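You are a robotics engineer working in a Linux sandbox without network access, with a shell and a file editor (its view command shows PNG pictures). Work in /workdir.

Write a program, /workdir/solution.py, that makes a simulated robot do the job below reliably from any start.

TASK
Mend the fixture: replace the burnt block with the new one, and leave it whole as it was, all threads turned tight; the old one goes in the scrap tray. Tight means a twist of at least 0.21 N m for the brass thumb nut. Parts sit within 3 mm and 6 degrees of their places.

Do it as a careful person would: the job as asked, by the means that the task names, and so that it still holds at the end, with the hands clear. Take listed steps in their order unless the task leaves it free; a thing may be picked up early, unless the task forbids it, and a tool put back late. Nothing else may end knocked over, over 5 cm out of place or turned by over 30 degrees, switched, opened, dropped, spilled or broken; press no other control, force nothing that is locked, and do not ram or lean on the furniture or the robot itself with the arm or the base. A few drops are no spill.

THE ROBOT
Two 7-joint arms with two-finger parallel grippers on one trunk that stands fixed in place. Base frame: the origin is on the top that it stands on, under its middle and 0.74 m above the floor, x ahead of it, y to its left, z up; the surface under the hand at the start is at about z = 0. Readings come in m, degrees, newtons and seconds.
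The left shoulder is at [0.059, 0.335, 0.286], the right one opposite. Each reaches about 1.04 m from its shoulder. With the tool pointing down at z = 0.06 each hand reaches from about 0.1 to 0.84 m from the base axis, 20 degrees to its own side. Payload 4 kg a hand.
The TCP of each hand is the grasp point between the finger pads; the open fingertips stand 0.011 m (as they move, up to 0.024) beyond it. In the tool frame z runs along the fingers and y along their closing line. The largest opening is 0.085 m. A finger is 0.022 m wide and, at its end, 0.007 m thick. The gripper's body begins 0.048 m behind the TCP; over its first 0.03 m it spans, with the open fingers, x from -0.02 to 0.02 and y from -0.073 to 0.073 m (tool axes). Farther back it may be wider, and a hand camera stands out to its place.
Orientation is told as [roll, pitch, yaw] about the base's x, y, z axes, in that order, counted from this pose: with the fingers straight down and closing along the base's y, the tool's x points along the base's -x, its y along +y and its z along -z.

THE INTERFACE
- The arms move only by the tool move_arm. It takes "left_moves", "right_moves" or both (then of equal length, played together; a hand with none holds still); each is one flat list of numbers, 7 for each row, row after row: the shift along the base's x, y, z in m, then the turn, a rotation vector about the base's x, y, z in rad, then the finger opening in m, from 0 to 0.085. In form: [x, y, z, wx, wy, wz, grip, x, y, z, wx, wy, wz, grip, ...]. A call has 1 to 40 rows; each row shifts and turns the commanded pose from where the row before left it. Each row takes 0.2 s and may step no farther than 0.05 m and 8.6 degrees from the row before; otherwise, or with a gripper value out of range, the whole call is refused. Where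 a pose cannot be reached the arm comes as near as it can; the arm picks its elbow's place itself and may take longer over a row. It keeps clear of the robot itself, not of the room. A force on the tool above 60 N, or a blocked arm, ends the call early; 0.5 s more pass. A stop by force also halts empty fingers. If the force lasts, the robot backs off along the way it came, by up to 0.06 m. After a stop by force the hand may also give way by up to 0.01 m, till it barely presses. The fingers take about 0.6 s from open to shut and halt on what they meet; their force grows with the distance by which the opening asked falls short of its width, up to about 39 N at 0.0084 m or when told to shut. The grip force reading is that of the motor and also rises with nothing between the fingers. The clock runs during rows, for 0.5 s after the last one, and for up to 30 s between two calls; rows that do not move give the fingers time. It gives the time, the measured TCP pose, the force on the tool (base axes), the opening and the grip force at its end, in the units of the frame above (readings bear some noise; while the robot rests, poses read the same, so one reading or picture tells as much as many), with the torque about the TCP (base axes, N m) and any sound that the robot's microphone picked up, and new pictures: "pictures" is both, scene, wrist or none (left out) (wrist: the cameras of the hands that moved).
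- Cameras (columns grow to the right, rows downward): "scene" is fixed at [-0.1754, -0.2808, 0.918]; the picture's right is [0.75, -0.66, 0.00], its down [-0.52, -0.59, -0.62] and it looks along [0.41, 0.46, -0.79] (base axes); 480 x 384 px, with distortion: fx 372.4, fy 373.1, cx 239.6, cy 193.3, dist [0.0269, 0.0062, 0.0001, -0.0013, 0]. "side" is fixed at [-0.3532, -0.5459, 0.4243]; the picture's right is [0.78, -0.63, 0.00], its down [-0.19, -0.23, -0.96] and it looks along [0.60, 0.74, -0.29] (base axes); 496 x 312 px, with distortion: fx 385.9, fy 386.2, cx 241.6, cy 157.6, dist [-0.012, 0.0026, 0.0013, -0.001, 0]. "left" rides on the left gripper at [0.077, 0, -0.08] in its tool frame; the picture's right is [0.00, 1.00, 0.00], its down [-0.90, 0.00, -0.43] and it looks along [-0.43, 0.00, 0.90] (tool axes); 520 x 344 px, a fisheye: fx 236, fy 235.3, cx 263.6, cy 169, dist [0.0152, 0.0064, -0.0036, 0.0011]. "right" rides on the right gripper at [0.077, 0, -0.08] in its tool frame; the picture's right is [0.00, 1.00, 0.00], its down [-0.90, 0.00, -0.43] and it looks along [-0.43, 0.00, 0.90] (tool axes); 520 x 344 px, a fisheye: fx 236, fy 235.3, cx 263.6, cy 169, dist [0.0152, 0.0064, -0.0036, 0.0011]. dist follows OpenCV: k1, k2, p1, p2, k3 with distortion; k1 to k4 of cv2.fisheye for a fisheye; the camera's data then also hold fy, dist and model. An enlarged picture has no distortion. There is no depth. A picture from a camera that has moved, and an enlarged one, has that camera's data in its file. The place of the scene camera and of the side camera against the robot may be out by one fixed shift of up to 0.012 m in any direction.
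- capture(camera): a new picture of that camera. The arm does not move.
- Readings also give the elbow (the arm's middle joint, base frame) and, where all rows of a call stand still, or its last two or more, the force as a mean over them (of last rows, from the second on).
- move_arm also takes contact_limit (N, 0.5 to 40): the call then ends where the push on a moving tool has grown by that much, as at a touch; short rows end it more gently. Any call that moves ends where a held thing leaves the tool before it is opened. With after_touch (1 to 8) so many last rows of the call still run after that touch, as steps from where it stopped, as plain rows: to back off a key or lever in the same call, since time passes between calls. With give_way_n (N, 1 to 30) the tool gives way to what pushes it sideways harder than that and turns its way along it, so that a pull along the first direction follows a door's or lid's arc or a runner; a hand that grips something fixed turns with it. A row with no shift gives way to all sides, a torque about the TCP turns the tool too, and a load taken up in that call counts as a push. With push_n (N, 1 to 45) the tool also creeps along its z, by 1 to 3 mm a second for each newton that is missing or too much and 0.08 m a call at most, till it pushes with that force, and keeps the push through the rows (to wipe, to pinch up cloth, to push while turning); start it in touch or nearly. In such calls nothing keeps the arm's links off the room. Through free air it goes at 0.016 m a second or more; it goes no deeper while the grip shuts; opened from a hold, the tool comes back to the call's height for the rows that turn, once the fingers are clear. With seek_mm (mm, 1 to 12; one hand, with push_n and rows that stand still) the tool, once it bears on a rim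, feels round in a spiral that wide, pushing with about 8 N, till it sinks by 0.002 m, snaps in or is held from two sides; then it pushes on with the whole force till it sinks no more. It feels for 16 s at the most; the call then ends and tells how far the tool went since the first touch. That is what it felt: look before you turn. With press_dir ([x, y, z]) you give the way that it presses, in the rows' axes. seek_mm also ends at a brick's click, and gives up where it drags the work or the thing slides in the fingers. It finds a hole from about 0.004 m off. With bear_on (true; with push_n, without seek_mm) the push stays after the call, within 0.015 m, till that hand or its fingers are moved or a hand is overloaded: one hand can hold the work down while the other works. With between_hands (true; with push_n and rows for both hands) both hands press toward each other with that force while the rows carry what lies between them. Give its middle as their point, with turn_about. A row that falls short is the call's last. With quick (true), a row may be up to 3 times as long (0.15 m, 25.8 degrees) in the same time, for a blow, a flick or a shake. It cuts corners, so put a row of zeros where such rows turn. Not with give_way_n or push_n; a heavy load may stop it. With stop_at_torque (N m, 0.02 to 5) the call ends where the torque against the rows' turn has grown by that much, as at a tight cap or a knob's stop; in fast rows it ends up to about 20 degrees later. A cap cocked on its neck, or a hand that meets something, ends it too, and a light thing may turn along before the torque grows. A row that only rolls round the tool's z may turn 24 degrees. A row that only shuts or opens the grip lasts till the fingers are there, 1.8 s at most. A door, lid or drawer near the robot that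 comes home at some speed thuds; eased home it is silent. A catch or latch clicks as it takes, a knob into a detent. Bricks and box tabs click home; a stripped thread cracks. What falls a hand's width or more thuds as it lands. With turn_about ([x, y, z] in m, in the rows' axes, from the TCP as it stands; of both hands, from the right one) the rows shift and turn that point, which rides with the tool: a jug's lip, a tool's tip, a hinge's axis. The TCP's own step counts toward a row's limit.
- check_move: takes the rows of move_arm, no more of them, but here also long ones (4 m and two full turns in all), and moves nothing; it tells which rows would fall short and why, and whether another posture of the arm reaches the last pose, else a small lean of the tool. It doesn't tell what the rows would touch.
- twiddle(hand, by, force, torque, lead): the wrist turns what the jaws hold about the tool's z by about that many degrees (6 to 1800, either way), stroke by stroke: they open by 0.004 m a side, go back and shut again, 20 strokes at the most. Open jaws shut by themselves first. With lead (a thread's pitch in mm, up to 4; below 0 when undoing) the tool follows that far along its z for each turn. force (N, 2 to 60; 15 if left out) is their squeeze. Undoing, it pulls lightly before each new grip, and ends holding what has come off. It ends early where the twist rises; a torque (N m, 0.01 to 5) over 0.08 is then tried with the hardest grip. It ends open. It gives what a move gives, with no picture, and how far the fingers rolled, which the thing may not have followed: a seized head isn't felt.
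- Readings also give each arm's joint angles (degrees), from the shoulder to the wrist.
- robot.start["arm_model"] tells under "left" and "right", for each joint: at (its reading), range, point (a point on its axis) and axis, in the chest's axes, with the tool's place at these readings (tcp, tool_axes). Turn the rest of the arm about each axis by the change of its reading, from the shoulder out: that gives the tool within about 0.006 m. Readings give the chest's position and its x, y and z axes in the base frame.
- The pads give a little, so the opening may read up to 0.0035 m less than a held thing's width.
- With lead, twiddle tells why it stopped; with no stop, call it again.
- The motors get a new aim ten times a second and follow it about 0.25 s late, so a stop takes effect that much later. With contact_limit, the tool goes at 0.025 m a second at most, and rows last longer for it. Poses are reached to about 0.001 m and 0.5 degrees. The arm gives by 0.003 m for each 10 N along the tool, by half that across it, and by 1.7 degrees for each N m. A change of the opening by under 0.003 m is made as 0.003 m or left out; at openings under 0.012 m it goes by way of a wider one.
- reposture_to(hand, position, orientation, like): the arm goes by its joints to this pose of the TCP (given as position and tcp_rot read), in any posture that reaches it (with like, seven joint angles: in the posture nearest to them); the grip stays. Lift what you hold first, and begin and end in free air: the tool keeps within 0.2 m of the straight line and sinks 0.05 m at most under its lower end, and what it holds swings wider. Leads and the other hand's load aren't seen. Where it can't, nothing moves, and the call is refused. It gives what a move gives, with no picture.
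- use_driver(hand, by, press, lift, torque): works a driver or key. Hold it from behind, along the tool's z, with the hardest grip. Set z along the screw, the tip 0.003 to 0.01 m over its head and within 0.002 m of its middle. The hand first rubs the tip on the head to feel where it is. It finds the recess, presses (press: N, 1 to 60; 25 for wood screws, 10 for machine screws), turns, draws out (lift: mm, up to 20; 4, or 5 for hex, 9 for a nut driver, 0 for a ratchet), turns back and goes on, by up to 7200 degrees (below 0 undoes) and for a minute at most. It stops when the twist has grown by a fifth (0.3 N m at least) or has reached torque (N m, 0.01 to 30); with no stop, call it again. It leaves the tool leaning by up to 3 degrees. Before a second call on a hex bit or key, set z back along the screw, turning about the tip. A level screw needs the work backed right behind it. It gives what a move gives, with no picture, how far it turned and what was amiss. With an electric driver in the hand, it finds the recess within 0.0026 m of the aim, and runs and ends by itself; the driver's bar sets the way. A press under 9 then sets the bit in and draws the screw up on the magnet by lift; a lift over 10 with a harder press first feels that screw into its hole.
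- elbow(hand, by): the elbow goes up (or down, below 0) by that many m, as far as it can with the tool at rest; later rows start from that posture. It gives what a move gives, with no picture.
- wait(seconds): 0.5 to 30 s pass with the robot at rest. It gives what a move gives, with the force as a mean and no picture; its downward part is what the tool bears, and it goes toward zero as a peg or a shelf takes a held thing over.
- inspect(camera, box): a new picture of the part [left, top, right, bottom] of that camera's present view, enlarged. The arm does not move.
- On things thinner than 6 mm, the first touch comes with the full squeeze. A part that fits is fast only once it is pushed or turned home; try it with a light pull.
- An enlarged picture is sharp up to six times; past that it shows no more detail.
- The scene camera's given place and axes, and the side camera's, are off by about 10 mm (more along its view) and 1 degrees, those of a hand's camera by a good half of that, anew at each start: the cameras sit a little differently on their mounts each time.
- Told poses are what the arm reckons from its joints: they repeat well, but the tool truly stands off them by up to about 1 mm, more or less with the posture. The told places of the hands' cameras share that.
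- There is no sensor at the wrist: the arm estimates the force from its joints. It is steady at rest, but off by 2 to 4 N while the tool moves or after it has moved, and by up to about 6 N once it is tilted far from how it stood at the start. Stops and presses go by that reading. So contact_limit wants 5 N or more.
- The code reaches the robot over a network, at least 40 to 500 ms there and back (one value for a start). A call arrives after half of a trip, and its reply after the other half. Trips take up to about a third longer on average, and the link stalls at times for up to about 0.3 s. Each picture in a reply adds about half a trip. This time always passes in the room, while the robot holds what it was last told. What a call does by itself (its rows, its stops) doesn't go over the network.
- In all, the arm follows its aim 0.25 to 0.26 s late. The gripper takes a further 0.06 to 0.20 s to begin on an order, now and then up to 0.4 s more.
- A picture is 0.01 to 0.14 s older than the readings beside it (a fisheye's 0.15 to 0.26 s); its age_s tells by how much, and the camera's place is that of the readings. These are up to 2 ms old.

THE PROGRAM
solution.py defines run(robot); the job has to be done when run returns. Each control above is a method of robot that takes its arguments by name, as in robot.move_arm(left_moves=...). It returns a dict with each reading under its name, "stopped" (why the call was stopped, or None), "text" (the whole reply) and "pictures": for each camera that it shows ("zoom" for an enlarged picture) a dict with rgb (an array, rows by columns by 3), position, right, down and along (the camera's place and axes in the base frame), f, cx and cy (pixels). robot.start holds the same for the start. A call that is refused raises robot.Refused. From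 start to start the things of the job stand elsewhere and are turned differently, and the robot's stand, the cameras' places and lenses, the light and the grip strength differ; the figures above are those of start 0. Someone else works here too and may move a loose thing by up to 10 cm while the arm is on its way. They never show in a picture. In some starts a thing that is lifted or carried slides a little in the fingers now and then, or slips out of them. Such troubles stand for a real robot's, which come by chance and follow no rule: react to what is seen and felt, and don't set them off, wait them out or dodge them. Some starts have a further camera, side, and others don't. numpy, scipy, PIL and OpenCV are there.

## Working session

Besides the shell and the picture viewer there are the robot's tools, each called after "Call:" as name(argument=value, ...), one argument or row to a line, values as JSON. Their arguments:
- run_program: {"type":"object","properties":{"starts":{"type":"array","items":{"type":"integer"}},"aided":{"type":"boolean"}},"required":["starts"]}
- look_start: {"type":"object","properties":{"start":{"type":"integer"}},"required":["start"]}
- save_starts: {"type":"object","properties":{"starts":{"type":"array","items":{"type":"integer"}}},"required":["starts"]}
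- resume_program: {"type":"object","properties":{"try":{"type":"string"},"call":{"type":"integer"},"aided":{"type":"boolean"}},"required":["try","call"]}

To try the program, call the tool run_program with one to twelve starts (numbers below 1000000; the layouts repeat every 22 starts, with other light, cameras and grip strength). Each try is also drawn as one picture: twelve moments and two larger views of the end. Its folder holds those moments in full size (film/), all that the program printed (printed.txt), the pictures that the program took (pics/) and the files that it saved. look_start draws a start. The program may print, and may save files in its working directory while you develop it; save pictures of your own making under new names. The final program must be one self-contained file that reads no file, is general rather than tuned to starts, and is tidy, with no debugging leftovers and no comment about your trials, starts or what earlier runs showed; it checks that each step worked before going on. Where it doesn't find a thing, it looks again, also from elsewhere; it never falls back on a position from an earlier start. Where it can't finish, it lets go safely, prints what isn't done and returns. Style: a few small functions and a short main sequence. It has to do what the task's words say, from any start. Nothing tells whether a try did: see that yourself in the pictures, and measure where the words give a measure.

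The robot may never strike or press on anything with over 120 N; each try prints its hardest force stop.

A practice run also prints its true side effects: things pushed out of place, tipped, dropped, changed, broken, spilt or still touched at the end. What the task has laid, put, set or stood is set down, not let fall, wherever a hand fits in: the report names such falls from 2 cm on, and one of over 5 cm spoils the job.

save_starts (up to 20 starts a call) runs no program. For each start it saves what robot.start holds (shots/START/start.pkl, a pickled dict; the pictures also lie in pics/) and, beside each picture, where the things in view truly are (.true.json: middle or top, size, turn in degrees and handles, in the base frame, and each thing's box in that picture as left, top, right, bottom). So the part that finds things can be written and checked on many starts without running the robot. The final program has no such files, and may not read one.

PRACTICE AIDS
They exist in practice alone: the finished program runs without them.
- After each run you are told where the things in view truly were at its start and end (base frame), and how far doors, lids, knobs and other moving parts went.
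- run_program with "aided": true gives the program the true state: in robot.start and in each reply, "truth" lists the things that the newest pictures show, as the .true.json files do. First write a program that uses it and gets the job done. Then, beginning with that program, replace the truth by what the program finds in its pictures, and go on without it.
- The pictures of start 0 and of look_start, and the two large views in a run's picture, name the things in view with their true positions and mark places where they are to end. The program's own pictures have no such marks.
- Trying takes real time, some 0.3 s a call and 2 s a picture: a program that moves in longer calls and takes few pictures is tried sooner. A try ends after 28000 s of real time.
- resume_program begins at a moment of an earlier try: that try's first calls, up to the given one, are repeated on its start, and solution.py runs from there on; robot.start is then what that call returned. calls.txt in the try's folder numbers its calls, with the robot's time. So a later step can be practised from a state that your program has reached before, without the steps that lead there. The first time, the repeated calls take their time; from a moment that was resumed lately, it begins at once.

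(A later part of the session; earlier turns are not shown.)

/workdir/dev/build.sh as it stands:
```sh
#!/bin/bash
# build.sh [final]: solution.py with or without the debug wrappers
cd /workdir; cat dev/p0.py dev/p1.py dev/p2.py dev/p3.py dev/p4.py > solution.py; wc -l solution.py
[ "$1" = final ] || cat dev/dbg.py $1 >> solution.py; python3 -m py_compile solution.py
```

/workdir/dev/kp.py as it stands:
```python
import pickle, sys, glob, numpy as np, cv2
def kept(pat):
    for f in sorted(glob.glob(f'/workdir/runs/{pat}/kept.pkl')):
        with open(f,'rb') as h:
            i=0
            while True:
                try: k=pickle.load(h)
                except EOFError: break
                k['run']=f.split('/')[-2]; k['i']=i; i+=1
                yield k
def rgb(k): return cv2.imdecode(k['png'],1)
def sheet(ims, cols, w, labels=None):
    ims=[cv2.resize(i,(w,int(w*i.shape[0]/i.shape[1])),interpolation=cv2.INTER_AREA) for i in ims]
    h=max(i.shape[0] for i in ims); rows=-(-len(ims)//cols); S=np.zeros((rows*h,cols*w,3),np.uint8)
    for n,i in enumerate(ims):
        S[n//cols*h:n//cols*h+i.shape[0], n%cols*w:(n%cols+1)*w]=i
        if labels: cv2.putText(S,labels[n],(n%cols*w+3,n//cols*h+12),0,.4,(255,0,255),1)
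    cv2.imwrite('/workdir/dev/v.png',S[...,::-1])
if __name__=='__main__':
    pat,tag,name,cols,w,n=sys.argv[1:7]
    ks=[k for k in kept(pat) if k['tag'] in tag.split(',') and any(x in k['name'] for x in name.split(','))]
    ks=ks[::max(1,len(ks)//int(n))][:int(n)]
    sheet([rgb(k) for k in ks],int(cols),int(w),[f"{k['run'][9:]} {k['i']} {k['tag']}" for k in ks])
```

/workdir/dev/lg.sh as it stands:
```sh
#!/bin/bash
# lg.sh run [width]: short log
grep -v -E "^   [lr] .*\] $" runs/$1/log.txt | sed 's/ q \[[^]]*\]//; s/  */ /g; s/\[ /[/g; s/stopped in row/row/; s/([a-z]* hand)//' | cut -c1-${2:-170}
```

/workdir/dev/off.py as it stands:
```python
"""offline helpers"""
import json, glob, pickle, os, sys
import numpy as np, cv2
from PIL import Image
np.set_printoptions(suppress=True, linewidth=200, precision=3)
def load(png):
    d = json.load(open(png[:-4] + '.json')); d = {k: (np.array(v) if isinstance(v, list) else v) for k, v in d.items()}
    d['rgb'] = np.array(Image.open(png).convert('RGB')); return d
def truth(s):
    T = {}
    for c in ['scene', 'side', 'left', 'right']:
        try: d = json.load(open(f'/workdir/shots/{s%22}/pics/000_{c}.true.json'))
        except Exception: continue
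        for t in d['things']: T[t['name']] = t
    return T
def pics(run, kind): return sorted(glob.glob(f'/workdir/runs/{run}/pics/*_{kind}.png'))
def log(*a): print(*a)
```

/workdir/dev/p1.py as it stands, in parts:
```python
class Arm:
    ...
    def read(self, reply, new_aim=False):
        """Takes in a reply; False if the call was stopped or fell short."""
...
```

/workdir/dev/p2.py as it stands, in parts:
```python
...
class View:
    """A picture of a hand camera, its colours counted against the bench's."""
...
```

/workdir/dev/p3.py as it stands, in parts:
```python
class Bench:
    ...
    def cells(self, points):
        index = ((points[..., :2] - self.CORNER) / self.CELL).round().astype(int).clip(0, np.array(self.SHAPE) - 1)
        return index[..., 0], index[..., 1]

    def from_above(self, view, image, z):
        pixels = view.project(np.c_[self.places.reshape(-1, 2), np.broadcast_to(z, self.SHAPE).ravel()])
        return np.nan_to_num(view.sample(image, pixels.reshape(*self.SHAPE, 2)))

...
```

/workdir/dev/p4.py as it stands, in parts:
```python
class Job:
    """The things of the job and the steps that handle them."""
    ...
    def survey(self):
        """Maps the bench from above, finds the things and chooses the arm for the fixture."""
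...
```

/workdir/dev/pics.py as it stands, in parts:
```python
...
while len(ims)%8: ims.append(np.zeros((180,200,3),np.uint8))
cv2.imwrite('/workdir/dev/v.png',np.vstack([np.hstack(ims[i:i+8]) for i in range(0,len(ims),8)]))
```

```bash
cd /workdir; dev/build.sh final; dev/lg.sh 031_start119 200 | awk '/FORCED new block/{f=1} f' | grep -v "^search\|^fit\|^refit" | head -90
```

```text
1008 solution.py
FORCED new block [0.168 0.074 0.194]
TROUBLE the arm was stopped on its way | new block [168 74 173] lean 0 e [98.9 -56. -158.3] yaw 20.5 tilt 180
== bring new block 1015.2
== find new block 1015.2
FOUND new block [267 19 15] lean 180 e [-0.3 -0.6 0. ] yaw 0.3 tilt 180
plan 2 none
plan 20 none
plan 1046 none
plan 39 none
plan 1176 left from [0.27 0.02 0.04 0. -0.52 0.45] to [0.05 -0.14 0.01 0. 1.05 -0.26]
 l 547 1132.5 [50. -134.8 24. ] [-0.3 45.5 -15.2] F [-0.8 -2.8 -0.6] T -0.3 o 72.0 37.3 row 6 : CONTACT
 l 548 1134.0 [50.2 -134.8 23.8] [-0.3 45.9 -15.3] F [-0.5 -2.6 -0.8] T -0.39 o 72.0 37.1 row 4 : CONTACT
 l 549 1135.4 [50.2 -135. 23.9] [-0.3 45.8 -15.5] F [-0.5 -2.8 -0.9] T -0.39 o 72.0 37.4 row 3 : CONTACT
TROUBLE the new block does not rest where it was put | new block [27 -129 20] lean 90 e [4.9 -0.8 0. ] yaw -1.0 tilt 90
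== bring new block 1140.3
== find new block 1140.3
FOUND new block [33 -129 20] lean 90 e [-1.1 -0.8 0. ] yaw -0.2 tilt 90
plan 2 none
plan 20 none
plan 1043 none
plan 39 left from [0.04 -0.13 0.03 0. 0.26 -0.28] to [0.22 -0.39 0.03 0. 0.26 1.57]
== bring new block 1230.6
plan 2 none
plan 20 none
plan 1046 right from [0.22 -0.4 0.03 0. -0.52 1.57] to [0.18 0.4 0.02 -0. 1.05 -1.05]
 r 634 1293.9 [176. 403.2 29.2] [0.2 45.7 -59.6] F [-1.6 -0.5 2.2] T -0.07 o 72.0 30.0 row 5 : CONTACT
 r 635 1295.6 [176.1 403.4 29.2] [0.2 45.7 -59.6] F [-1.5 -0.3 1.2] T -0.06 o 72.0 30.3 row 4 : CONTACT
 r 636 1297.4 [176.2 403.4 29.1] [0.2 45.8 -59.4] F [-0.7 -0.1 1.4] T 0.01 o 72.0 30.3 row 4 : CONTACT
TROUBLE the new block does not rest where it was put | new block [170 412 15] lean 0 e [1. -1.5 0. ] yaw 1.0 tilt 0
== bring new block 1302.9
== find new block 1302.9
 l 649 1325.0 [265.6 442.6 303.8] [0.5 1.5 -136.7] F [3.4 -4.3 2.8] T -0.29 o 84.7 0.1 stopped : the force on the tool passed its limit at 61 N (the readings are from after the stop) the left forearm 
 l 650 1327.8 [256.1 445.6 280.7] [0.8 1.5 -179. ] F [-0.8 -1.2 -0.8] T 0.03 o 84.7 0.1 row 8 : the arm was blocked (forearm on something outside) the left forearm leant on something, up to 70 N harde
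TROUBLE the arm was stopped on its way | new block [170 412 15] lean 0 e [1. -1.5 0. ] yaw 1.0 tilt 0
 l 651 1328.6 [256.2 444.5 280.4] [1. 1.6 -178.9] F [-0.9 -1.2 -1.1] T 0.01 o 84.7 0.0 the left forearm leant on something, up to 10 N hardest press of base, trunk or arm so far: 69 N
 l 652 1329.7 [256.3 444.6 280.4] [1. 1.6 -178.9] F [-0.9 -1.2 -1.1] T 0.01 o 84.7 0.2 hardest press of base, trunk or arm so far: 69 N
== bring new block 1329.7
== find new block 1329.7
 l 653 1333.3 [253.1 394.8 246.4] [0.7 0.9 115.9] F [-0.5 -1.4 -0.1] T -0.02 o 84.7 0.0 the left forearm leant on something, up to 5 N hardest press of base, trunk or arm so far: 69 N
 l 654 1335.3 [197.2 451. 212.4] [0.7 -5.7 93.2] F [-1.8 -2.2 -1. ] T -0.14 o 84.7 0.0 row 7 : the force on the tool passed its limit at 67 N (the readings are from after the stop) the left forearm le
TROUBLE the arm was stopped on its way | new block [170 412 15] lean 0 e [1. -1.5 0. ] yaw 1.0 tilt 0
 l 655 1336.2 [196.8 449. 212. ] [0.1 -2.2 94.1] F [-1.4 -1.6 -0.6] T 0.03 o 84.7 0.0 hardest press of base, trunk or arm so far: 69 N
 l 656 1337.2 [196.9 449. 212.1] [0.1 -2.2 94.1] F [-1.3 -1.3 -0.6] T 0.02 o 84.7 0.2 hardest press of base, trunk or arm so far: 69 N
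== bring new block 1337.2
== find new block 1337.2
 l 657 1340.3 [308.3 378.9 207.3] [-0.6 3.6 75.5] F [-0.6 -0.8 -0.7] T -0.03 o 84.7 0.1 hardest press of base, trunk or arm so far: 69 N
 l 658 1342.4 [253.7 435.7 200.8] [-0.9 3.7 105. ] F [-0.4 -1.5 -0.6] T -0.11 o 84.7 0.0 row 7 : the arm was blocked (forearm on something outside) the left forearm leant on something, up to 54 N hard
TROUBLE the arm was stopped on its way | new block [170 412 15] lean 0 e [1. -1.5 0. ] yaw 1.0 tilt 0
 l 659 1343.3 [253.3 435.7 200.7] [-0.8 3.7 105. ] F [-0.4 -1.6 -0.6] T -0.1 o 84.7 0.2 the left forearm leant on something, up to 8 N hardest press of base, trunk or arm so far: 69 N
 l 660 1344.3 [253.3 435.7 200.7] [-0.8 3.7 105. ] F [-0.4 -1.5 -0.6] T -0.09 o 84.7 0.0 the left forearm leant on something, up to 7 N hardest press of base, trunk or arm so far: 69 N
 l 661 1345.9 [253.2 435.7 200.7] [-0.8 3.7 105.1] F [-0.4 -1.4 -0.7] T -0.12 o 84.7 0.1 the left forearm leant on something, up to 9 N hardest press of base, trunk or arm so far: 69 N
== bring new block 1345.9
== find new block 1345.9
 l 662 1348.8 [316. 287.9 200.5] [-0.7 2.4 65.4] F [-0.5 0. -1.9] T 0.05 o 84.7 0.1 the left forearm leant on something, up to 5 N hardest press of base, trunk or arm so far: 69 N
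 l 663 1350.9 [243.6 203.5 200.2] [-0.5 1. 38.7] F [-0.3 -0.8 -0.5] T 0.08 o 84.7 0.0 hardest press of base, trunk or arm so far: 69 N
 l 664 1352.6 [243.8 203.7 200.1] [-0.5 1.1 38.8] F [-0.3 -0.9 -0.6] T 0.1 o 84.7 0.0 hardest press of base, trunk or arm so far: 69 N
 l 665 1354.0 [243.8 203.5 200.1] [-0.5 1.1 38.8] F [-0.5 -1. -0.6] T 0.1 o 84.7 0.0 hardest press of base, trunk or arm so far: 69 N
 l 666 1357.1 [34.6 182.4 200.1] [0.1 0.1 -27.9] F [-0.8 -0.8 -0.2] T 0.04 o 84.7 0.1 hardest press of base, trunk or arm so far: 69 N
 l 667 1358.7 [34.7 182.6 200.1] [0.1 0.2 -27.7] F [-1.2 -0.5 -0.4] T -0.05 o 84.7 0.0 hardest press of base, trunk or arm so far: 69 N
 l 668 1360.4 [34.6 182.5 200.1] [0.1 0.2 -27.7] F [-0.6 -0.9 -0.1] T -0.01 o 84.7 0.1 hardest press of base, trunk or arm so far: 69 N
 l 670 1363.3 [35.4 182.1 200.1] [0. -0.3 -17.4] F [-0.8 -1.3 0. ] T 0.04 o 84.7 0.1 hardest press of base, trunk or arm so far: 69 N
 l 671 1366.8 [35. 181.9 199.7] [-0.2 -0.3 77.4] F [-0.8 -1.3 -0.1] T 0.01 o 84.7 0.1 hardest press of base, trunk or arm so far: 69 N
 l 672 1368.7 [35.2 182.1 199.6] [0. 0.1 77.4] F [-0.7 -0.9 0.3] T 0.06 o 84.7 0.1 hardest press of base, trunk or arm so far: 69 N
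 l 673 1371.2 [34.3 182.8 200.3] [-0.1 0. 103.1] F [-0.3 -1.2 0.2] T 0.04 o 84.7 0.0 hardest press of base, trunk or arm so far: 69 N
 l 675 1374.3 [78.3 136.1 200.2] [0.1 -0.2 130.5] F [-1.2 0.3 -1. ] T -0.15 o 84.7 0.1 hardest press of base, trunk or arm so far: 69 N
 l 676 1377.8 [43.7 149.2 201. ] [0.2 -0.1 -161.1] F [-1.2 -0.5 -0.4] T -0.18 o 84.7 0.0 hardest press of base, trunk or arm so far: 69 N
 l 677 1380.4 [-78.8 230.1 200.5] [0. 0. 171.8] F [-1.5 -0.7 -0.9] T -0.08 o 84.7 0.0 hardest press of base, trunk or arm so far: 69 N
 l 678 1382.1 [-78. 229.5 199.5] [-0.1 -0.1 171.9] F [-1.1 -0.8 -0.1] T -0.15 o 84.7 0.1 hardest press of base, trunk or arm so far: 69 N
 l 679 1384.0 [-77.9 229.6 199.4] [-0.1 0. 171.9] F [-1.4 -1.2 0. ] T -0.22 o 84.7 0.1 hardest press of base, trunk or arm so far: 69 N
 l 681 1390.9 [19. 172.5 200.3] [0.1 -0.1 -148.9] F [-1.1 -0.8 0.1] T -0.07 o 84.7 0.0 hardest press of base, trunk or arm so far: 69 N
 l 682 1392.8 [115.7 179.8 200.7] [-0.1 -0.1 -114.9] F [-0.4 -1.1 0.5] T 0.07 o 84.7 0.1 hardest press of base, trunk or arm so far: 69 N
 l 683 1394.8 [116.2 178.9 199.8] [0. -0.1 -115. ] F [-0.5 -1.6 -0.8] T 0.05 o 84.7 0.0 hardest press of base, trunk or arm so far: 69 N
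 l 684 1396.4 [116.3 178.8 199.8] [0. -0.1 -115.1] F [-0.2 -1.7 -1.4] T 0.0 o 84.7 0.1 hardest press of base, trunk or arm so far: 69 N
 l 685 1398.7 [213.8 249.5 199.6] [0. 0.1 -73.3] F [-1.7 -1.1 -0.1] T 0.02 o 84.7 0.1 hardest press of base, trunk or arm so far: 69 N
 l 687 1401.9 [207.5 255.1 199.8] [0.1 0.1 -82. ] F [-1.2 -1.2 -0.1] T 0.01 o 84.7 0.1 hardest press of base, trunk or arm so far: 69 N
 l 688 1403.8 [207.2 255. 199.7] [0.1 0.1 -82.5] F [-1.3 -0.6 -0.3] T 0.06 o 84.7 0.1 hardest press of base, trunk or arm so far: 69 N
 l 689 1407.2 [200.3 262.5 199.7] [-0.1 -0.2 -171. ] F [-0.4 -1. -0.9] T 0.07 o 84.7 0.0 hardest press of base, trunk or arm so far: 69 N
 l 690 1409.7 [192.9 270.4 200.5] [-0.1 -0.2 166.3] F [-0.6 -1.7 -0.8] T -0.08 o 84.7 0.0 hardest press of base, trunk or arm so far: 69 N
 l 691 1411.7 [192.6 270.4 200.5] [-0.1 -0.2 166.3] F [-0.5 -1.6 -0.3] T -0.09 o 84.7 0.1 hardest press of base, trunk or arm so far: 69 N
 l 693 1415.1 [207.7 269.5 199.9] [-0.1 0. 115.5] F [-1.1 -1.9 -0.6] T 0.02 o 84.7 0.1 hardest press of base, trunk or arm so far: 69 N
 l 694 1417.4 [222.4 269.7 199.5] [-0.1 0.1 62.9] F [-1.2 -0.9 -0.7] T -0.04 o 84.7 0.1 hardest press of base, trunk or arm so far: 69 N
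 l 695 1419.3 [222.5 269.7 200.5] [0. 0.1 63.1] F [-0.9 -0.7 -0.9] T -0.05 o 84.7 0.0 hardest press of base, trunk or arm so far: 69 N
TROUBLE the new block is not to be seen | new block [170 412 15] lean 0 e [1. -1.5 0. ] yaw 1.0 tilt 0
 l 697 1430.0 [222.4 269.7 200.6] [-0.1 0.1 63. ] F [-0.9 -0.7 -0.8] T -0.05 o 84.7 0.0 hardest press of base, trunk or arm so far: 69 N
 l 698 1431.1 [222.4 269.7 200.6] [-0.1 0.1 63. ] F [-1. -0.7 -0.8] T -0.05 o 84.7 0.1 hardest press of base, trunk or arm so far: 69 N
== bring new block 1431.1
== find new block 1431.1
 l 699 1434.4 [217.9 403.3 312.4] [-0.2 0.1 99.3] F [-2. -1.6 -1.9] T -0.12 o 84.7 0.0 hardest press of base, trunk or arm so far: 69 N
 l 700 1436.4 [218.3 403. 312.2] [-0.1 0.1 99.2] F [-1. -1.7 -1.2] T 0.04 o 84.7 0.0 hardest press of base, trunk or arm so far: 69 N
 l 701 1438.7 [168.2 457. 321. ] [2.3 -3.1 117.2] F [3.6 -5.4 0.3] T -0.13 o 84.7 0.1 row 9 : the arm was blocked (forearm on something outside) the left forearm leant on something, up to 116 N hardes
```

```bash
cd /workdir; grep -E "^   [lr] (63[6-9]|64[0-9]|65[0-9]|699|70[0-9]) " runs/031_start119/log.txt | sed 's/  */ /g; s/\[ /[/g; s/hardest press.*//' | cut -c1-260; ls runs/031_start119 runs/031_start119/film; grep -l "leant" runs/*/log.txt
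```

```text
 r 636 1297.4 [176.2 403.4 29.1] [0.2 45.8 -59.4] F [-0.7 -0.1 1.4] T 0.01 o 72.0 30.3 q [64 63 -6 74 -69 33 113] stopped in row 4 (right hand): CONTACT
 r 637 1299.0 [176.2 403.4 29.1] [0.2 45.8 -59.4] F [-0.8 -0.1 0.8] T 0.01 o 85.1 0.0 q [64 63 -6 74 -69 33 113] 
 r 638 1300.5 [176.4 403.5 119.9] [0.2 45.8 -59.4] F [-1.3 1.1 -0.9] T -0.13 o 85.1 0.0 q [67 54 -1 74 -64 39 101] 
 r 640 1301.6 [176.2 403.4 119.4] [0.2 45.8 -59.4] F [-1.2 1.1 -1.1] T -0.13 o 85.1 0.2 q [67 54 -1 74 -64 39 101] 
 r 641 1302.9 [175.9 403.3 189.3] [0.2 45.8 -59.4] F [-1.7 2.5 -1.1] T -0.1 o 85.1 0.0 q [68 49 2 72 -58 45 91] 
 r 642 1305.8 [246.7 289.9 223.9] [0.4 30.5 -80.4] F [-0.2 2.4 -1.6] T -0.11 o 85.1 0.1 q [78 34 20 85 -43 44 63] 
 r 643 1307.8 [247.4 289.7 223.2] [-0.1 30.6 -80.6] F [-0.8 2.1 -0.8] T -0.06 o 85.1 0.0 q [65 34 -1 84 -26 39 51] 
 r 644 1310.0 [236.8 113.1 254.3] [0.3 15.2 -98.3] F [0. 2.9 -0.6] T -0.1 o 85.1 0.0 q [75 16 12 100 -10 50 23] 
 r 645 1312.7 [144.9 -127.1 280.1] [0.4 0. -112.8] F [-1.8 2.4 0.1] T 0.03 o 85.1 0.1 q [82 -11 12 121 3 70 -4] 
 r 646 1317.2 [249.7 -330.3 450.1] [-0.3 0. 179.9] F [-0.3 2.1 -1. ] T -0.16 o 85.1 0.0 q [0 -16 0 93 0 103 0] 
 r 647 1319.7 [310.3 -330.1 670.4] [0. 31.4 180. ] F [-1.1 1.1 -1.4] T -0.23 o 85.1 0.1 q [0 -15 0 55 0 109 0] 
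 l 648 1322.3 [250. 330. 450.2] [0.1 0.1 179.8] F [-0.8 -1.1 -1.1] T 0.0 o 85.1 0.0 q [0 -16 0 93 0 103 0] 
 l 649 1325.0 [265.6 442.6 303.8] [0.5 1.5 -136.7] F [3.4 -4.3 2.8] T -0.29 o 84.7 0.1 q [-38 -10 -8 116 -2 72 -12] stopped (left hand): the force on the tool passed its limit at 61 N (the readings are from after the stop) the left forearm leant on something, 
 l 650 1327.8 [256.1 445.6 280.7] [0.8 1.5 -179. ] F [-0.8 -1.2 -0.8] T 0.03 o 84.7 0.1 q [-32 -10 0 120 -2 69 32] stopped in row 8 (left hand): the arm was blocked (forearm on something outside) the left forearm leant on something, up to 70 N 
 l 651 1328.6 [256.2 444.5 280.4] [1. 1.6 -178.9] F [-0.9 -1.2 -1.1] T 0.01 o 84.7 0.0 q [-32 -10 0 120 -2 69 32] the left forearm leant on something, up to 10 N 
 l 652 1329.7 [256.3 444.6 280.4] [1. 1.6 -178.9] F [-0.9 -1.2 -1.1] T 0.01 o 84.7 0.2 q [-32 -10 0 120 -2 69 32] 
 l 653 1333.3 [253.1 394.8 246.4] [0.7 0.9 115.9] F [-0.5 -1.4 -0.1] T -0.02 o 84.7 0.0 q [-19 -10 1 127 -1 63 85] the left forearm leant on something, up to 5 N 
 l 654 1335.3 [197.2 451. 212.4] [0.7 -5.7 93.2] F [-1.8 -2.2 -1. ] T -0.14 o 84.7 0.0 q [-19 -13 10 137 10 54 111] stopped in row 7 (left hand): the force on the tool passed its limit at 67 N (the readings are from after the stop) the left forearm leant on so
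 l 655 1336.2 [196.8 449. 212. ] [0.1 -2.2 94.1] F [-1.4 -1.6 -0.6] T 0.03 o 84.7 0.0 q [-20 -13 15 136 6 55 117] 
 l 656 1337.2 [196.9 449. 212.1] [0.1 -2.2 94.1] F [-1.3 -1.3 -0.6] T 0.02 o 84.7 0.2 q [-20 -13 15 136 6 55 117] 
 l 657 1340.3 [308.3 378.9 207.3] [-0.6 3.6 75.5] F [-0.6 -0.8 -0.7] T -0.03 o 84.7 0.1 q [-8 1 8 126 -4 54 123] 
 l 658 1342.4 [253.7 435.7 200.8] [-0.9 3.7 105. ] F [-0.4 -1.5 -0.6] T -0.11 o 84.7 0.0 q [-16 -4 17 132 -3 52 110] stopped in row 7 (left hand): the arm was blocked (forearm on something outside) the left forearm leant on something, up to 54 N 
 l 659 1343.3 [253.3 435.7 200.7] [-0.8 3.7 105. ] F [-0.4 -1.6 -0.6] T -0.1 o 84.7 0.2 q [-16 -4 17 132 -3 52 110] the left forearm leant on something, up to 8 N 
 l 699 1434.4 [217.9 403.3 312.4] [-0.2 0.1 99.3] F [-2. -1.6 -1.9] T -0.12 o 84.7 0.0 q [6 -21 19 121 7 79 92] 
 l 700 1436.4 [218.3 403. 312.2] [-0.1 0.1 99.2] F [-1. -1.7 -1.2] T 0.04 o 84.7 0.0 q [-23 -19 2 120 0 78 105] 
 l 701 1438.7 [168.2 457. 321. ] [2.3 -3.1 117.2] F [3.6 -5.4 0.3] T -0.13 o 84.7 0.1 q [-30 -20 9 119 6 82 99] stopped in row 9 (left hand): the arm was blocked (forearm on something outside) the left forearm leant on something, up to 116 N 
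 l 702 1439.6 [168.1 456.9 321.1] [2.2 -3.1 117.5] F [-1.8 -0.1 0.1] T 0.01 o 84.7 0.1 q [-30 -20 8 119 6 82 99] the left forearm leant on something, up to 42 N 
 l 703 1440.7 [168. 456.8 321. ] [2.2 -3.1 117.5] F [-1.8 -0.2 0.2] T 0.01 o 84.7 0.2 q [-30 -20 8 119 6 82 99] 
 l 704 1444.2 [245.6 337.9 299.3] [2.1 -2.6 66.5] F [-1.3 -1.7 -0.9] T 0.0 o 84.7 0.1 q [-9 -16 -8 121 1 76 114] 
 l 705 1446.2 [248.8 237.4 267.4] [1.4 -1.4 33.4] F [-1.4 0. 0.2] T 0.12 o 84.7 0.0 q [5 -11 -19 123 -2 68 124] 
 l 706 1448.5 [248.8 237.6 268.6] [0.9 -1.6 33.5] F [-1.2 -0.6 -0.6] T 0.01 o 84.7 0.1 q [25 -11 -2 124 2 67 118] 
 l 707 1450.5 [182.4 169.8 236.8] [1. -0.9 1.6] F [-0.9 -1.3 0.4] T 0.0 o 84.7 0.1 q [38 -10 -14 129 -1 61 128] 
 l 708 1453.2 [24.7 144.4 205. ] [0.2 -0.2 -50.9] F [-1.5 -1.7 -0.4] T -0.06 o 84.7 0.0 q [60 -10 -34 134 -6 54 141] 
 l 709 1454.9 [24.8 144.3 205.1] [0.2 -0.1 -50.8] F [-1.1 -1.3 -0.6] T -0.09 o 84.7 0.0 q [76 -9 -21 135 -4 54 136] 
runs/031_start119:
calls.txt
film
film.png
kept.pkl
log.txt
pics
printed.txt
solution.py

runs/031_start119/film:
00_0s.png
01_58s.png
02_93s.png
03_151s.png
04_249s.png
05_348s.png
06_563s.png
07_734s.png
08_905s.png
09_1117s.png
10_1310s.png
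11_1567s.png
runs/024_start3/log.txt
runs/025_start25/log.txt
runs/025_start34/log.txt
runs/026_start31/log.txt
runs/026_start35/log.txt
runs/026_start38/log.txt
runs/026_start46/log.txt
runs/026_start54/log.txt
runs/028_start56/log.txt
runs/031_start119/log.txt
```

View /workdir/runs/031_start119/film/10_1310s.png

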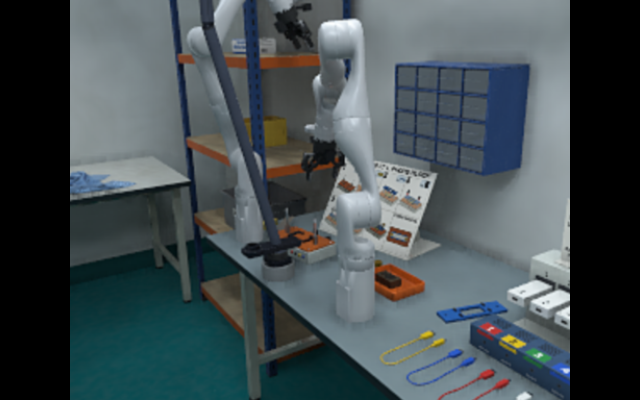

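```bash
cd /workdir; for f in $(grep -l "leant" runs/*/log.txt); do echo $f; grep "leant" $f | sed 's/  */ /g; s/\[ /[/g; s/hardest press.*//; s/F \[.*q \[/q [/' | cut -c1-200 | head -2; done
```

```text
runs/024_start3/log.txt
 l 415 1090.4 [283.2 529.1 205.4] [0.4 -1.8 -20. ] q [15 59 119 123 -50 95 -42] stopped in row 18 (left hand): the arm was blocked (upper arm on something outside) the left forearm leant on something,
runs/025_start25/log.txt
 l 945 1522.4 [186.3 591.2 198.5] [0.2 0.1 -10.4] q [-5 58 118 124 -49 91 -32] the left forearm leant on something, up to 14 N
 l 947 1528.9 [186.4 592. 201.4] [0.1 -0.8 11.6] q [-8 62 121 124 -50 97 -50] the left upper arm leant on something, up to 45 N 
runs/025_start34/log.txt
 r 971 1341.2 [278.3 -110.7 200.2] [-0.2 0.5 -4.5] q [-12 50 -100 118 49 79 70] the right upper arm leant on something, up to 55 N 
 r 1027 1466.8 [197.8 99.4 207.2] [0.9 -0.8 -9.4] q [30 58 -91 94 59 89 47] the right upper arm leant on something, up to 52 N 
runs/026_start31/log.txt
 r 1092 1724.2 [305.7 -432.1 120.9] [0.2 0.6 -103.7] q [-155 -75 -63 133 -60 99 -170] stopped in row 33 (right hand): the arm was blocked (forearm on something outside) the right forearm leant on some
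 r 1093 1725.2 [304.7 -432.7 120. ] [0.3 0.3 -103.5] q [-155 -75 -62 133 -60 99 -170] the right forearm leant on something, up to 29 N 
runs/026_start35/log.txt
 r 1128 2002.7 [301.2 -329.8 114.1] [3.3 23.1 -101.6] q [26 63 107 144 -57 101 -163] stopped in row 6 (right hand): the arm was blocked (forearm on something outside) the right forearm leant on someth
runs/026_start38/log.txt
 r 443 829.9 [296.9 -475.9 79.7] [-1.4 58.3 88. ] q [163 -74 124 142 76 107 149] stopped in row 21 (right hand): the arm was blocked (forearm on something outside) the right forearm leant on something
 r 444 831.4 [296.4 -476.1 149.1] [-1.4 58.3 88. ] q [160 -61 113 142 66 108 158] the right forearm leant on something, up to 57 N 
runs/026_start46/log.txt
 l 1280 2378.8 [154.1 195.7 204.8] [-1. -1. 38.2] q [-4 57 -131 138 40 89 -3] stopped in row 12 (left hand): the arm was blocked (upper arm on something outside) the left upper arm leant on something,
 l 1654 3344.6 [232.8 432.2 200.8] [0. -0.2 -44.6] q [25 65 139 136 -37 101 -8] the left forearm leant on something, up to 21 N 
runs/026_start54/log.txt
 l 650 880.3 [33.4 178.6 199.8] [0.9 0.4 50.5] q [0 -40 -48 139 -31 74 99] stopped in row 19 (left hand): the arm was blocked (forearm on something outside) the left forearm leant on something, up to 
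 l 659 903.1 [87.3 146.9 200.9] [0.6 -0.3 178.8] q [-16 -34 -57 135 -31 68 -22] stopped in row 15 (left hand): the arm was blocked the left forearm leant on something, up to 22 N 
runs/028_start56/log.txt
 l 1 6.5 [249.4 338.7 447.8] [0.3 0. -174.4] q [88 -34 37 95 21 112 -53] stopped in row 24 (left hand): the arm was blocked (upper arm on something outside) the left upper arm leant on something, up t
runs/031_start119/log.txt
 l 649 1325.0 [265.6 442.6 303.8] [0.5 1.5 -136.7] q [-38 -10 -8 116 -2 72 -12] stopped (left hand): the force on the tool passed its limit at 61 N (the readings are from after the stop) the left fore
 l 650 1327.8 [256.1 445.6 280.7] [0.8 1.5 -179. ] q [-32 -10 0 120 -2 69 32] stopped in row 8 (left hand): the arm was blocked (forearm on something outside) the left forearm leant on something, up t
```

```bash
cd /workdir; cat dev/ld.py; cat dev/mock.py | head -80; cat dev/all.txt; ls runs/031_start119/pics | head -5
```

```text
import sys,types; sys.path.insert(0,'/workdir/dev')
from kp import *
np.set_printoptions(suppress=True, linewidth=200, precision=3)
for f in ('p0','p1','p2','p3','p4'): exec(compile(open(f'/workdir/dev/{f}.py').read(),f,'exec'))
def view(k):
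    p=dict(k['picture']); p['rgb']=rgb(k); return View(p,types.SimpleNamespace(mount=k['mount'],bench_colour=k['colour']))
JOBPARTS=None
def parts():
    r=types.SimpleNamespace(start=pickle.load(open('/workdir/shots/0/start.pkl','rb'))); j=Job(r)
    return {p.name:p for p in [j.tray,j.base,j.new,*j.riders]}
PART=parts()
NAMES = {'nest plate': 'blue nest plate', 'spacer': 'black spacer', 'thumb nut': 'brass thumb nut'}
RISE = {'fixture base': 0.019, 'new block': 0.003, 'burnt block': 0.003, 'nest plate': 0.002, 'press bar': -0.013, 'thumb nut': -0.0027}
def drawn(v,part,at,cls=False):
    im=(np.dstack([v.classes[part.colour].clip(0,1)*255]*3) if cls else v.picture['rgb']).astype(np.uint8).copy(); e=v.edges(part,at,0.001); m=abs(v.misfit(e,at))<0.0007
    for p,c,g in zip(v.project(placed(at,e[0])),e[3],m): cv2.circle(im,tuple(int(x) for x in p),3,(0,255,0) if c>.6 and g else (255,0,0) if c>.6 else (0,128,255),-1)
    return im
import sys,re,time,types; sys.path.insert(0,'/workdir/dev')
from off import *
from multiprocessing import Pool
LOG=[]
os.chdir('/tmp')
for f in ('p0','p1','p2','p3','p4','dbg'): exec(compile(open(f'/workdir/dev/{f}.py').read(),f,'exec'))
def log(*a): LOG.append(' '.join(map(str,a)))
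Arm.look=Arm.look.__wrapped__; Part.fit=lambda p,views,at,*a,**k:(1,at)
HP=hand_points(0.085,0)
class Robot:
    class Refused(Exception): pass
    def __init__(s,run,start):
        s.start=pickle.load(open(f'/workdir/shots/{start%22}/start.pkl','rb')); s.st=dict(s.start); s.run=run; s.job=None
        from kin import Kin
        s.kin={h:Kin(s.start,h) for h in ('left','right')}; s.q={h:np.radians(s.start[h+'_joint angles']) for h in s.kin}; s.events=[]; s.dev=[0]; s.front=0.382 if start%22 in (6,12,18) else 0.432
    def reply(s,side,text=''):
        s.st[side+'_joint angles']=np.degrees(s.q[side]); s.st['text']='chest axes'+text; return dict(s.st)
    def check(s,side,q):
        k=s.kin[side]; P=k.fk(q)[2]; e,w=P[3],P[5]; out=[]
        over=(q<k.lim[:,0])|(q>k.lim[:,1])
        if over.any(): out.append(f'LIMIT{over.argmax()+1}')
        line=np.vstack([np.linspace(P[1],e,12),np.linspace(e,w,12)])
        if ((abs(line[:,1])<0.025)&(line[:,0]<0.005)).any(): out.append('MAST')
        if ((line[:,0]>s.front-0.05)&(line[:,2]>0.25)&(line[:,2]<0.65)).any(): out.append('CAB')
        if line[12:,2].min()<0.15 or e[2]<0.33: out.append('LOW')
        if (norm(line[:,:2]-FEET[1 if side=='left' else 0],axis=1)<0.11).any(): out.append('COL')
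        return out
    def move_arm(s,**k):
        side='left' if 'left_moves' in k else 'right'; rows=np.reshape(k[side+'_moves'],(-1,7)); assert len(rows)<=40
        assert (norm(rows[:,:3],axis=1)<=0.05).all() and (norm(rows[:,3:6],axis=1)<=0.15).all(), rows
        R=Rotation.from_euler('xyz',s.st[side+'_tcp_rot'],degrees=True); p=np.array(s.st[side+'_position']); text=''; K=s.kin[side]
        for r in rows:
            R1,p1=Rotation.from_rotvec(r[3:6])*R,p+r[:3]
            q=K.step(s.q[side],p1,R1.as_matrix()@np.diag([-1.,1,-1]),2) if r[:6].any() else s.q[side]
            bad=s.check(side,q) if s.job.main else []
            H=np.eye(4); H[:3,:3]=R1.as_matrix(); H[:3,3]=p1; pts=placed(H,HP); d=norm(pts[:,:2]-FEET[1 if side=='left' else 0],axis=1)
            if ((d<0.060)&(pts[:,2]>0.225)).any(): bad.append('SHO')
            for part in s.job.bench.parts:
                if part.on in s.job.arms and part.on.side==side and norm(placed(H@part.local,part.solid)[:,None,:2]-FEET,axis=2).min()<0.06 and p1[2]>0.08: s.events.append('LOAD'); log('EVENT LOAD',p1.round(3))
            if bad:
                s.events.append(bad[0]); log('EVENT',bad,side,p1.round(3),R1.as_euler('xyz',degrees=True).round(),np.degrees(q).round()); text='out of reach'; break
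            R,p,s.q[side]=R1,p1,q
        s.st[side+'_position']=p; s.st[side+'_tcp_rot']=R.as_euler('xyz',degrees=True); s.st['time']+=0.2*len(rows)+0.8
        s.st[side+'_opening']=rows[-1,6]+0.008
        return s.reply(side,text)
    def reposture_to(s,hand,position,orientation,like):
        q0,p0=s.q[hand],np.array(s.st[hand+'_position'])
        s.q[hand]=s.kin[hand].step(np.radians(like),np.array(position),Rotation.from_euler('xyz',orientation,degrees=True).as_matrix()@np.diag([-1.,1,-1]))
        if norm(p0-position)<0.002 and s.job.main:
            d=s.kin[hand].fk((q0+s.q[hand])/2)[0]-p0; s.dev.append(norm(d)); log('recentre',np.degrees(q0).round(),(d*1000).round(1))
            if norm(d)>0.015: s.events.append('DEV'); log('EVENT DEV')
        s.st[hand+'_position']=np.array(position); s.st[hand+'_tcp_rot']=orientation; s.st['time']+=5; return s.reply(hand)
    def twiddle(s,hand,**k): return dict(s.reply(hand),stopped='rose to the torque')
    def capture(s,camera): return {'pictures':{camera:load(pics(s.run,camera)[1 if s.run<'013' else 1])}}
def one(run):
    start=int(run.split('start')[1]); LOG.clear(); r=Robot(run,start); T=truth(start); t0=time.time(); errs=[]
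    init=Job.__init__
    def init2(self,robot): init(self,robot); r.job=self
    def calibrate(self,thing,arm):
        end=0.7*thing.corners[:,0].max()
        for x,z,wrist in ((0, 0.19, 0), (0, 0.19, 2.1), (-end, 0.16, 1), (end, 0.16, -1), (0, 0.19, -2.1)):
            self.travel(arm, self.upright(arm, shift(z=z) @ thing.frame @ shift(x), wrist, 0.01), OPEN)
        arm.calibrated=True
        if thing is not self.base: return True
        for part,name in ((self.tray,'scrap tray'),(self.base,'fixture base'),(self.new,'new block')):
            t=T[name]; c=t.get('centre',t.get('top')); errs.append(f"{norm(part.frame[:2,3]-c[:2])*1000:.0f}/{(np.degrees(pose_of(part.frame)[5])-t['yaw']+90)%180-90:.0f}")
            part.note(shift(c[0],c[1],yaw=np.radians(t['yaw']))@part.lies[0])
        errs.append([round(np.degrees(np.ptp(self.sweep(n)[:,5]))) for n in self.nuts]); return True
    look=Arm.look
    Job.__init__=init2; Job.calibrate=calibrate; Job.locate=lambda *a:True
    Arm.look=lambda s,points=None: look(s) if points is None else types.SimpleNamespace(fit=lambda p,at,*a,**k:(at,1))
    import io,contextlib,traceback
    out=io.StringIO()
    with contextlib.redirect_stdout(out):
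        try: globals()['run'](r)
        except Exception as e: print(repr(e)[:100],[(f.name,f.lineno) for f in traceback.extract_tb(e.__traceback__)][-3:])
    b=r.job.bench; b.update(); im=np.dstack([np.clip(b.heights/0.15,0,1)*255,b.bare*120,(b.heights>0)*90]).astype(np.uint8)[::-1,::-1][20:260,20:620]; Image.fromarray(im).save(f'/tmp/mock{start:02d}.png')
    open(f'/tmp/mock{start}.txt','w').write('\n'.join(LOG))
    plans=[l.split() for l in LOG if l.startswith('plan')]
    tilts=[round(np.degrees(max(abs(float(v)) for v in re.findall(r'-?\d+\.\d*',l)[3:5]+re.findall(r'-?\d+\.\d*',l)[9:11]))) if 'from' in l else '-' for l in LOG if l.startswith('plan')]
025_start22 025_start23 026_start46 025_start25 025_start26 025_start27 025_start28 025_start29 026_start30 026_start31 025_start32 025_start33 025_start34 026_start35 025_start36 026_start37 026_start38 019_start17 025_start40 026_start41 012_start21
000_left.json
000_left.png
000_right.json
000_right.png
000_scene.json
```

```bash
cd /workdir; cat dev/off.py | head -40; cat > dev/maps.py <<'E'
# maps.py RUN... : survey maps (rectified picture, bare outline, forbidden cells)
import sys; sys.path.insert(0,'/workdir/dev')
from off import *
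import types
for f in ('p0','p1','p2','p3','p4'): exec(compile(open(f'/workdir/dev/{f}.py').read(),f,'exec'))
ims=[]
for run in sys.argv[1:]:
    start=int(run.split('start')[1]); S=pickle.load(open(f'/workdir/shots/{start%22}/start.pkl','rb'))
    r=types.SimpleNamespace(start=S); job=Job(r); vs=[]
    for arm in job.arms:
        arm.draw_in=arm.park=lambda:None
        arm.look=lambda arm=arm: vs.append(View(load(pics(run,arm.side)[1]),arm)) or vs[-1]
    job.spots=lambda *a:[]
    job.survey(); b=job.bench
    im=np.where((b.places[...,1]>0)[...,None],*[b.from_above(v,v.rgb,0) for v in vs]).astype(np.uint8)
    im[b.bare^ndimage.binary_erosion(b.bare)]=(0,255,0); low=b.ceiling<0.2; im[low^ndimage.binary_erosion(low)]=(255,0,0)
    for y in (-0.6,-0.5,0.5,0.6): im[::6,b.cells(np.array([0,y]))[1]]=255
    im=im[::-1,::-1][20:270].copy(); cv2.putText(im,str(start%22),(360,240),0,0.7,(255,255,0),2); ims.append(im)
while len(ims)%2: ims.append(0*ims[0])
Image.fromarray(np.vstack([np.hstack(ims[i:i+2]) for i in range(0,len(ims),2)])).save('/workdir/dev/v.png')
E
python3 dev/maps.py 031_start119 $(for s in 110 111 112 113; do ls -d runs/03[01]_start$s | sed 's/runs.//'; done) 025_start26 025_start27 025_start28 025_start29 026_start30 025_start32 025_start33
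```

```text
"""offline helpers"""
import json, glob, pickle, os, sys
import numpy as np, cv2
from PIL import Image
np.set_printoptions(suppress=True, linewidth=200, precision=3)
def load(png):
    d = json.load(open(png[:-4] + '.json')); d = {k: (np.array(v) if isinstance(v, list) else v) for k, v in d.items()}
    d['rgb'] = np.array(Image.open(png).convert('RGB')); return d
def truth(s):
    T = {}
    for c in ['scene', 'side', 'left', 'right']:
        try: d = json.load(open(f'/workdir/shots/{s%22}/pics/000_{c}.true.json'))
        except Exception: continue
        for t in d['things']: T[t['name']] = t
    return T
def pics(run, kind): return sorted(glob.glob(f'/workdir/runs/{run}/pics/*_{kind}.png'))
def log(*a): print(*a)
```

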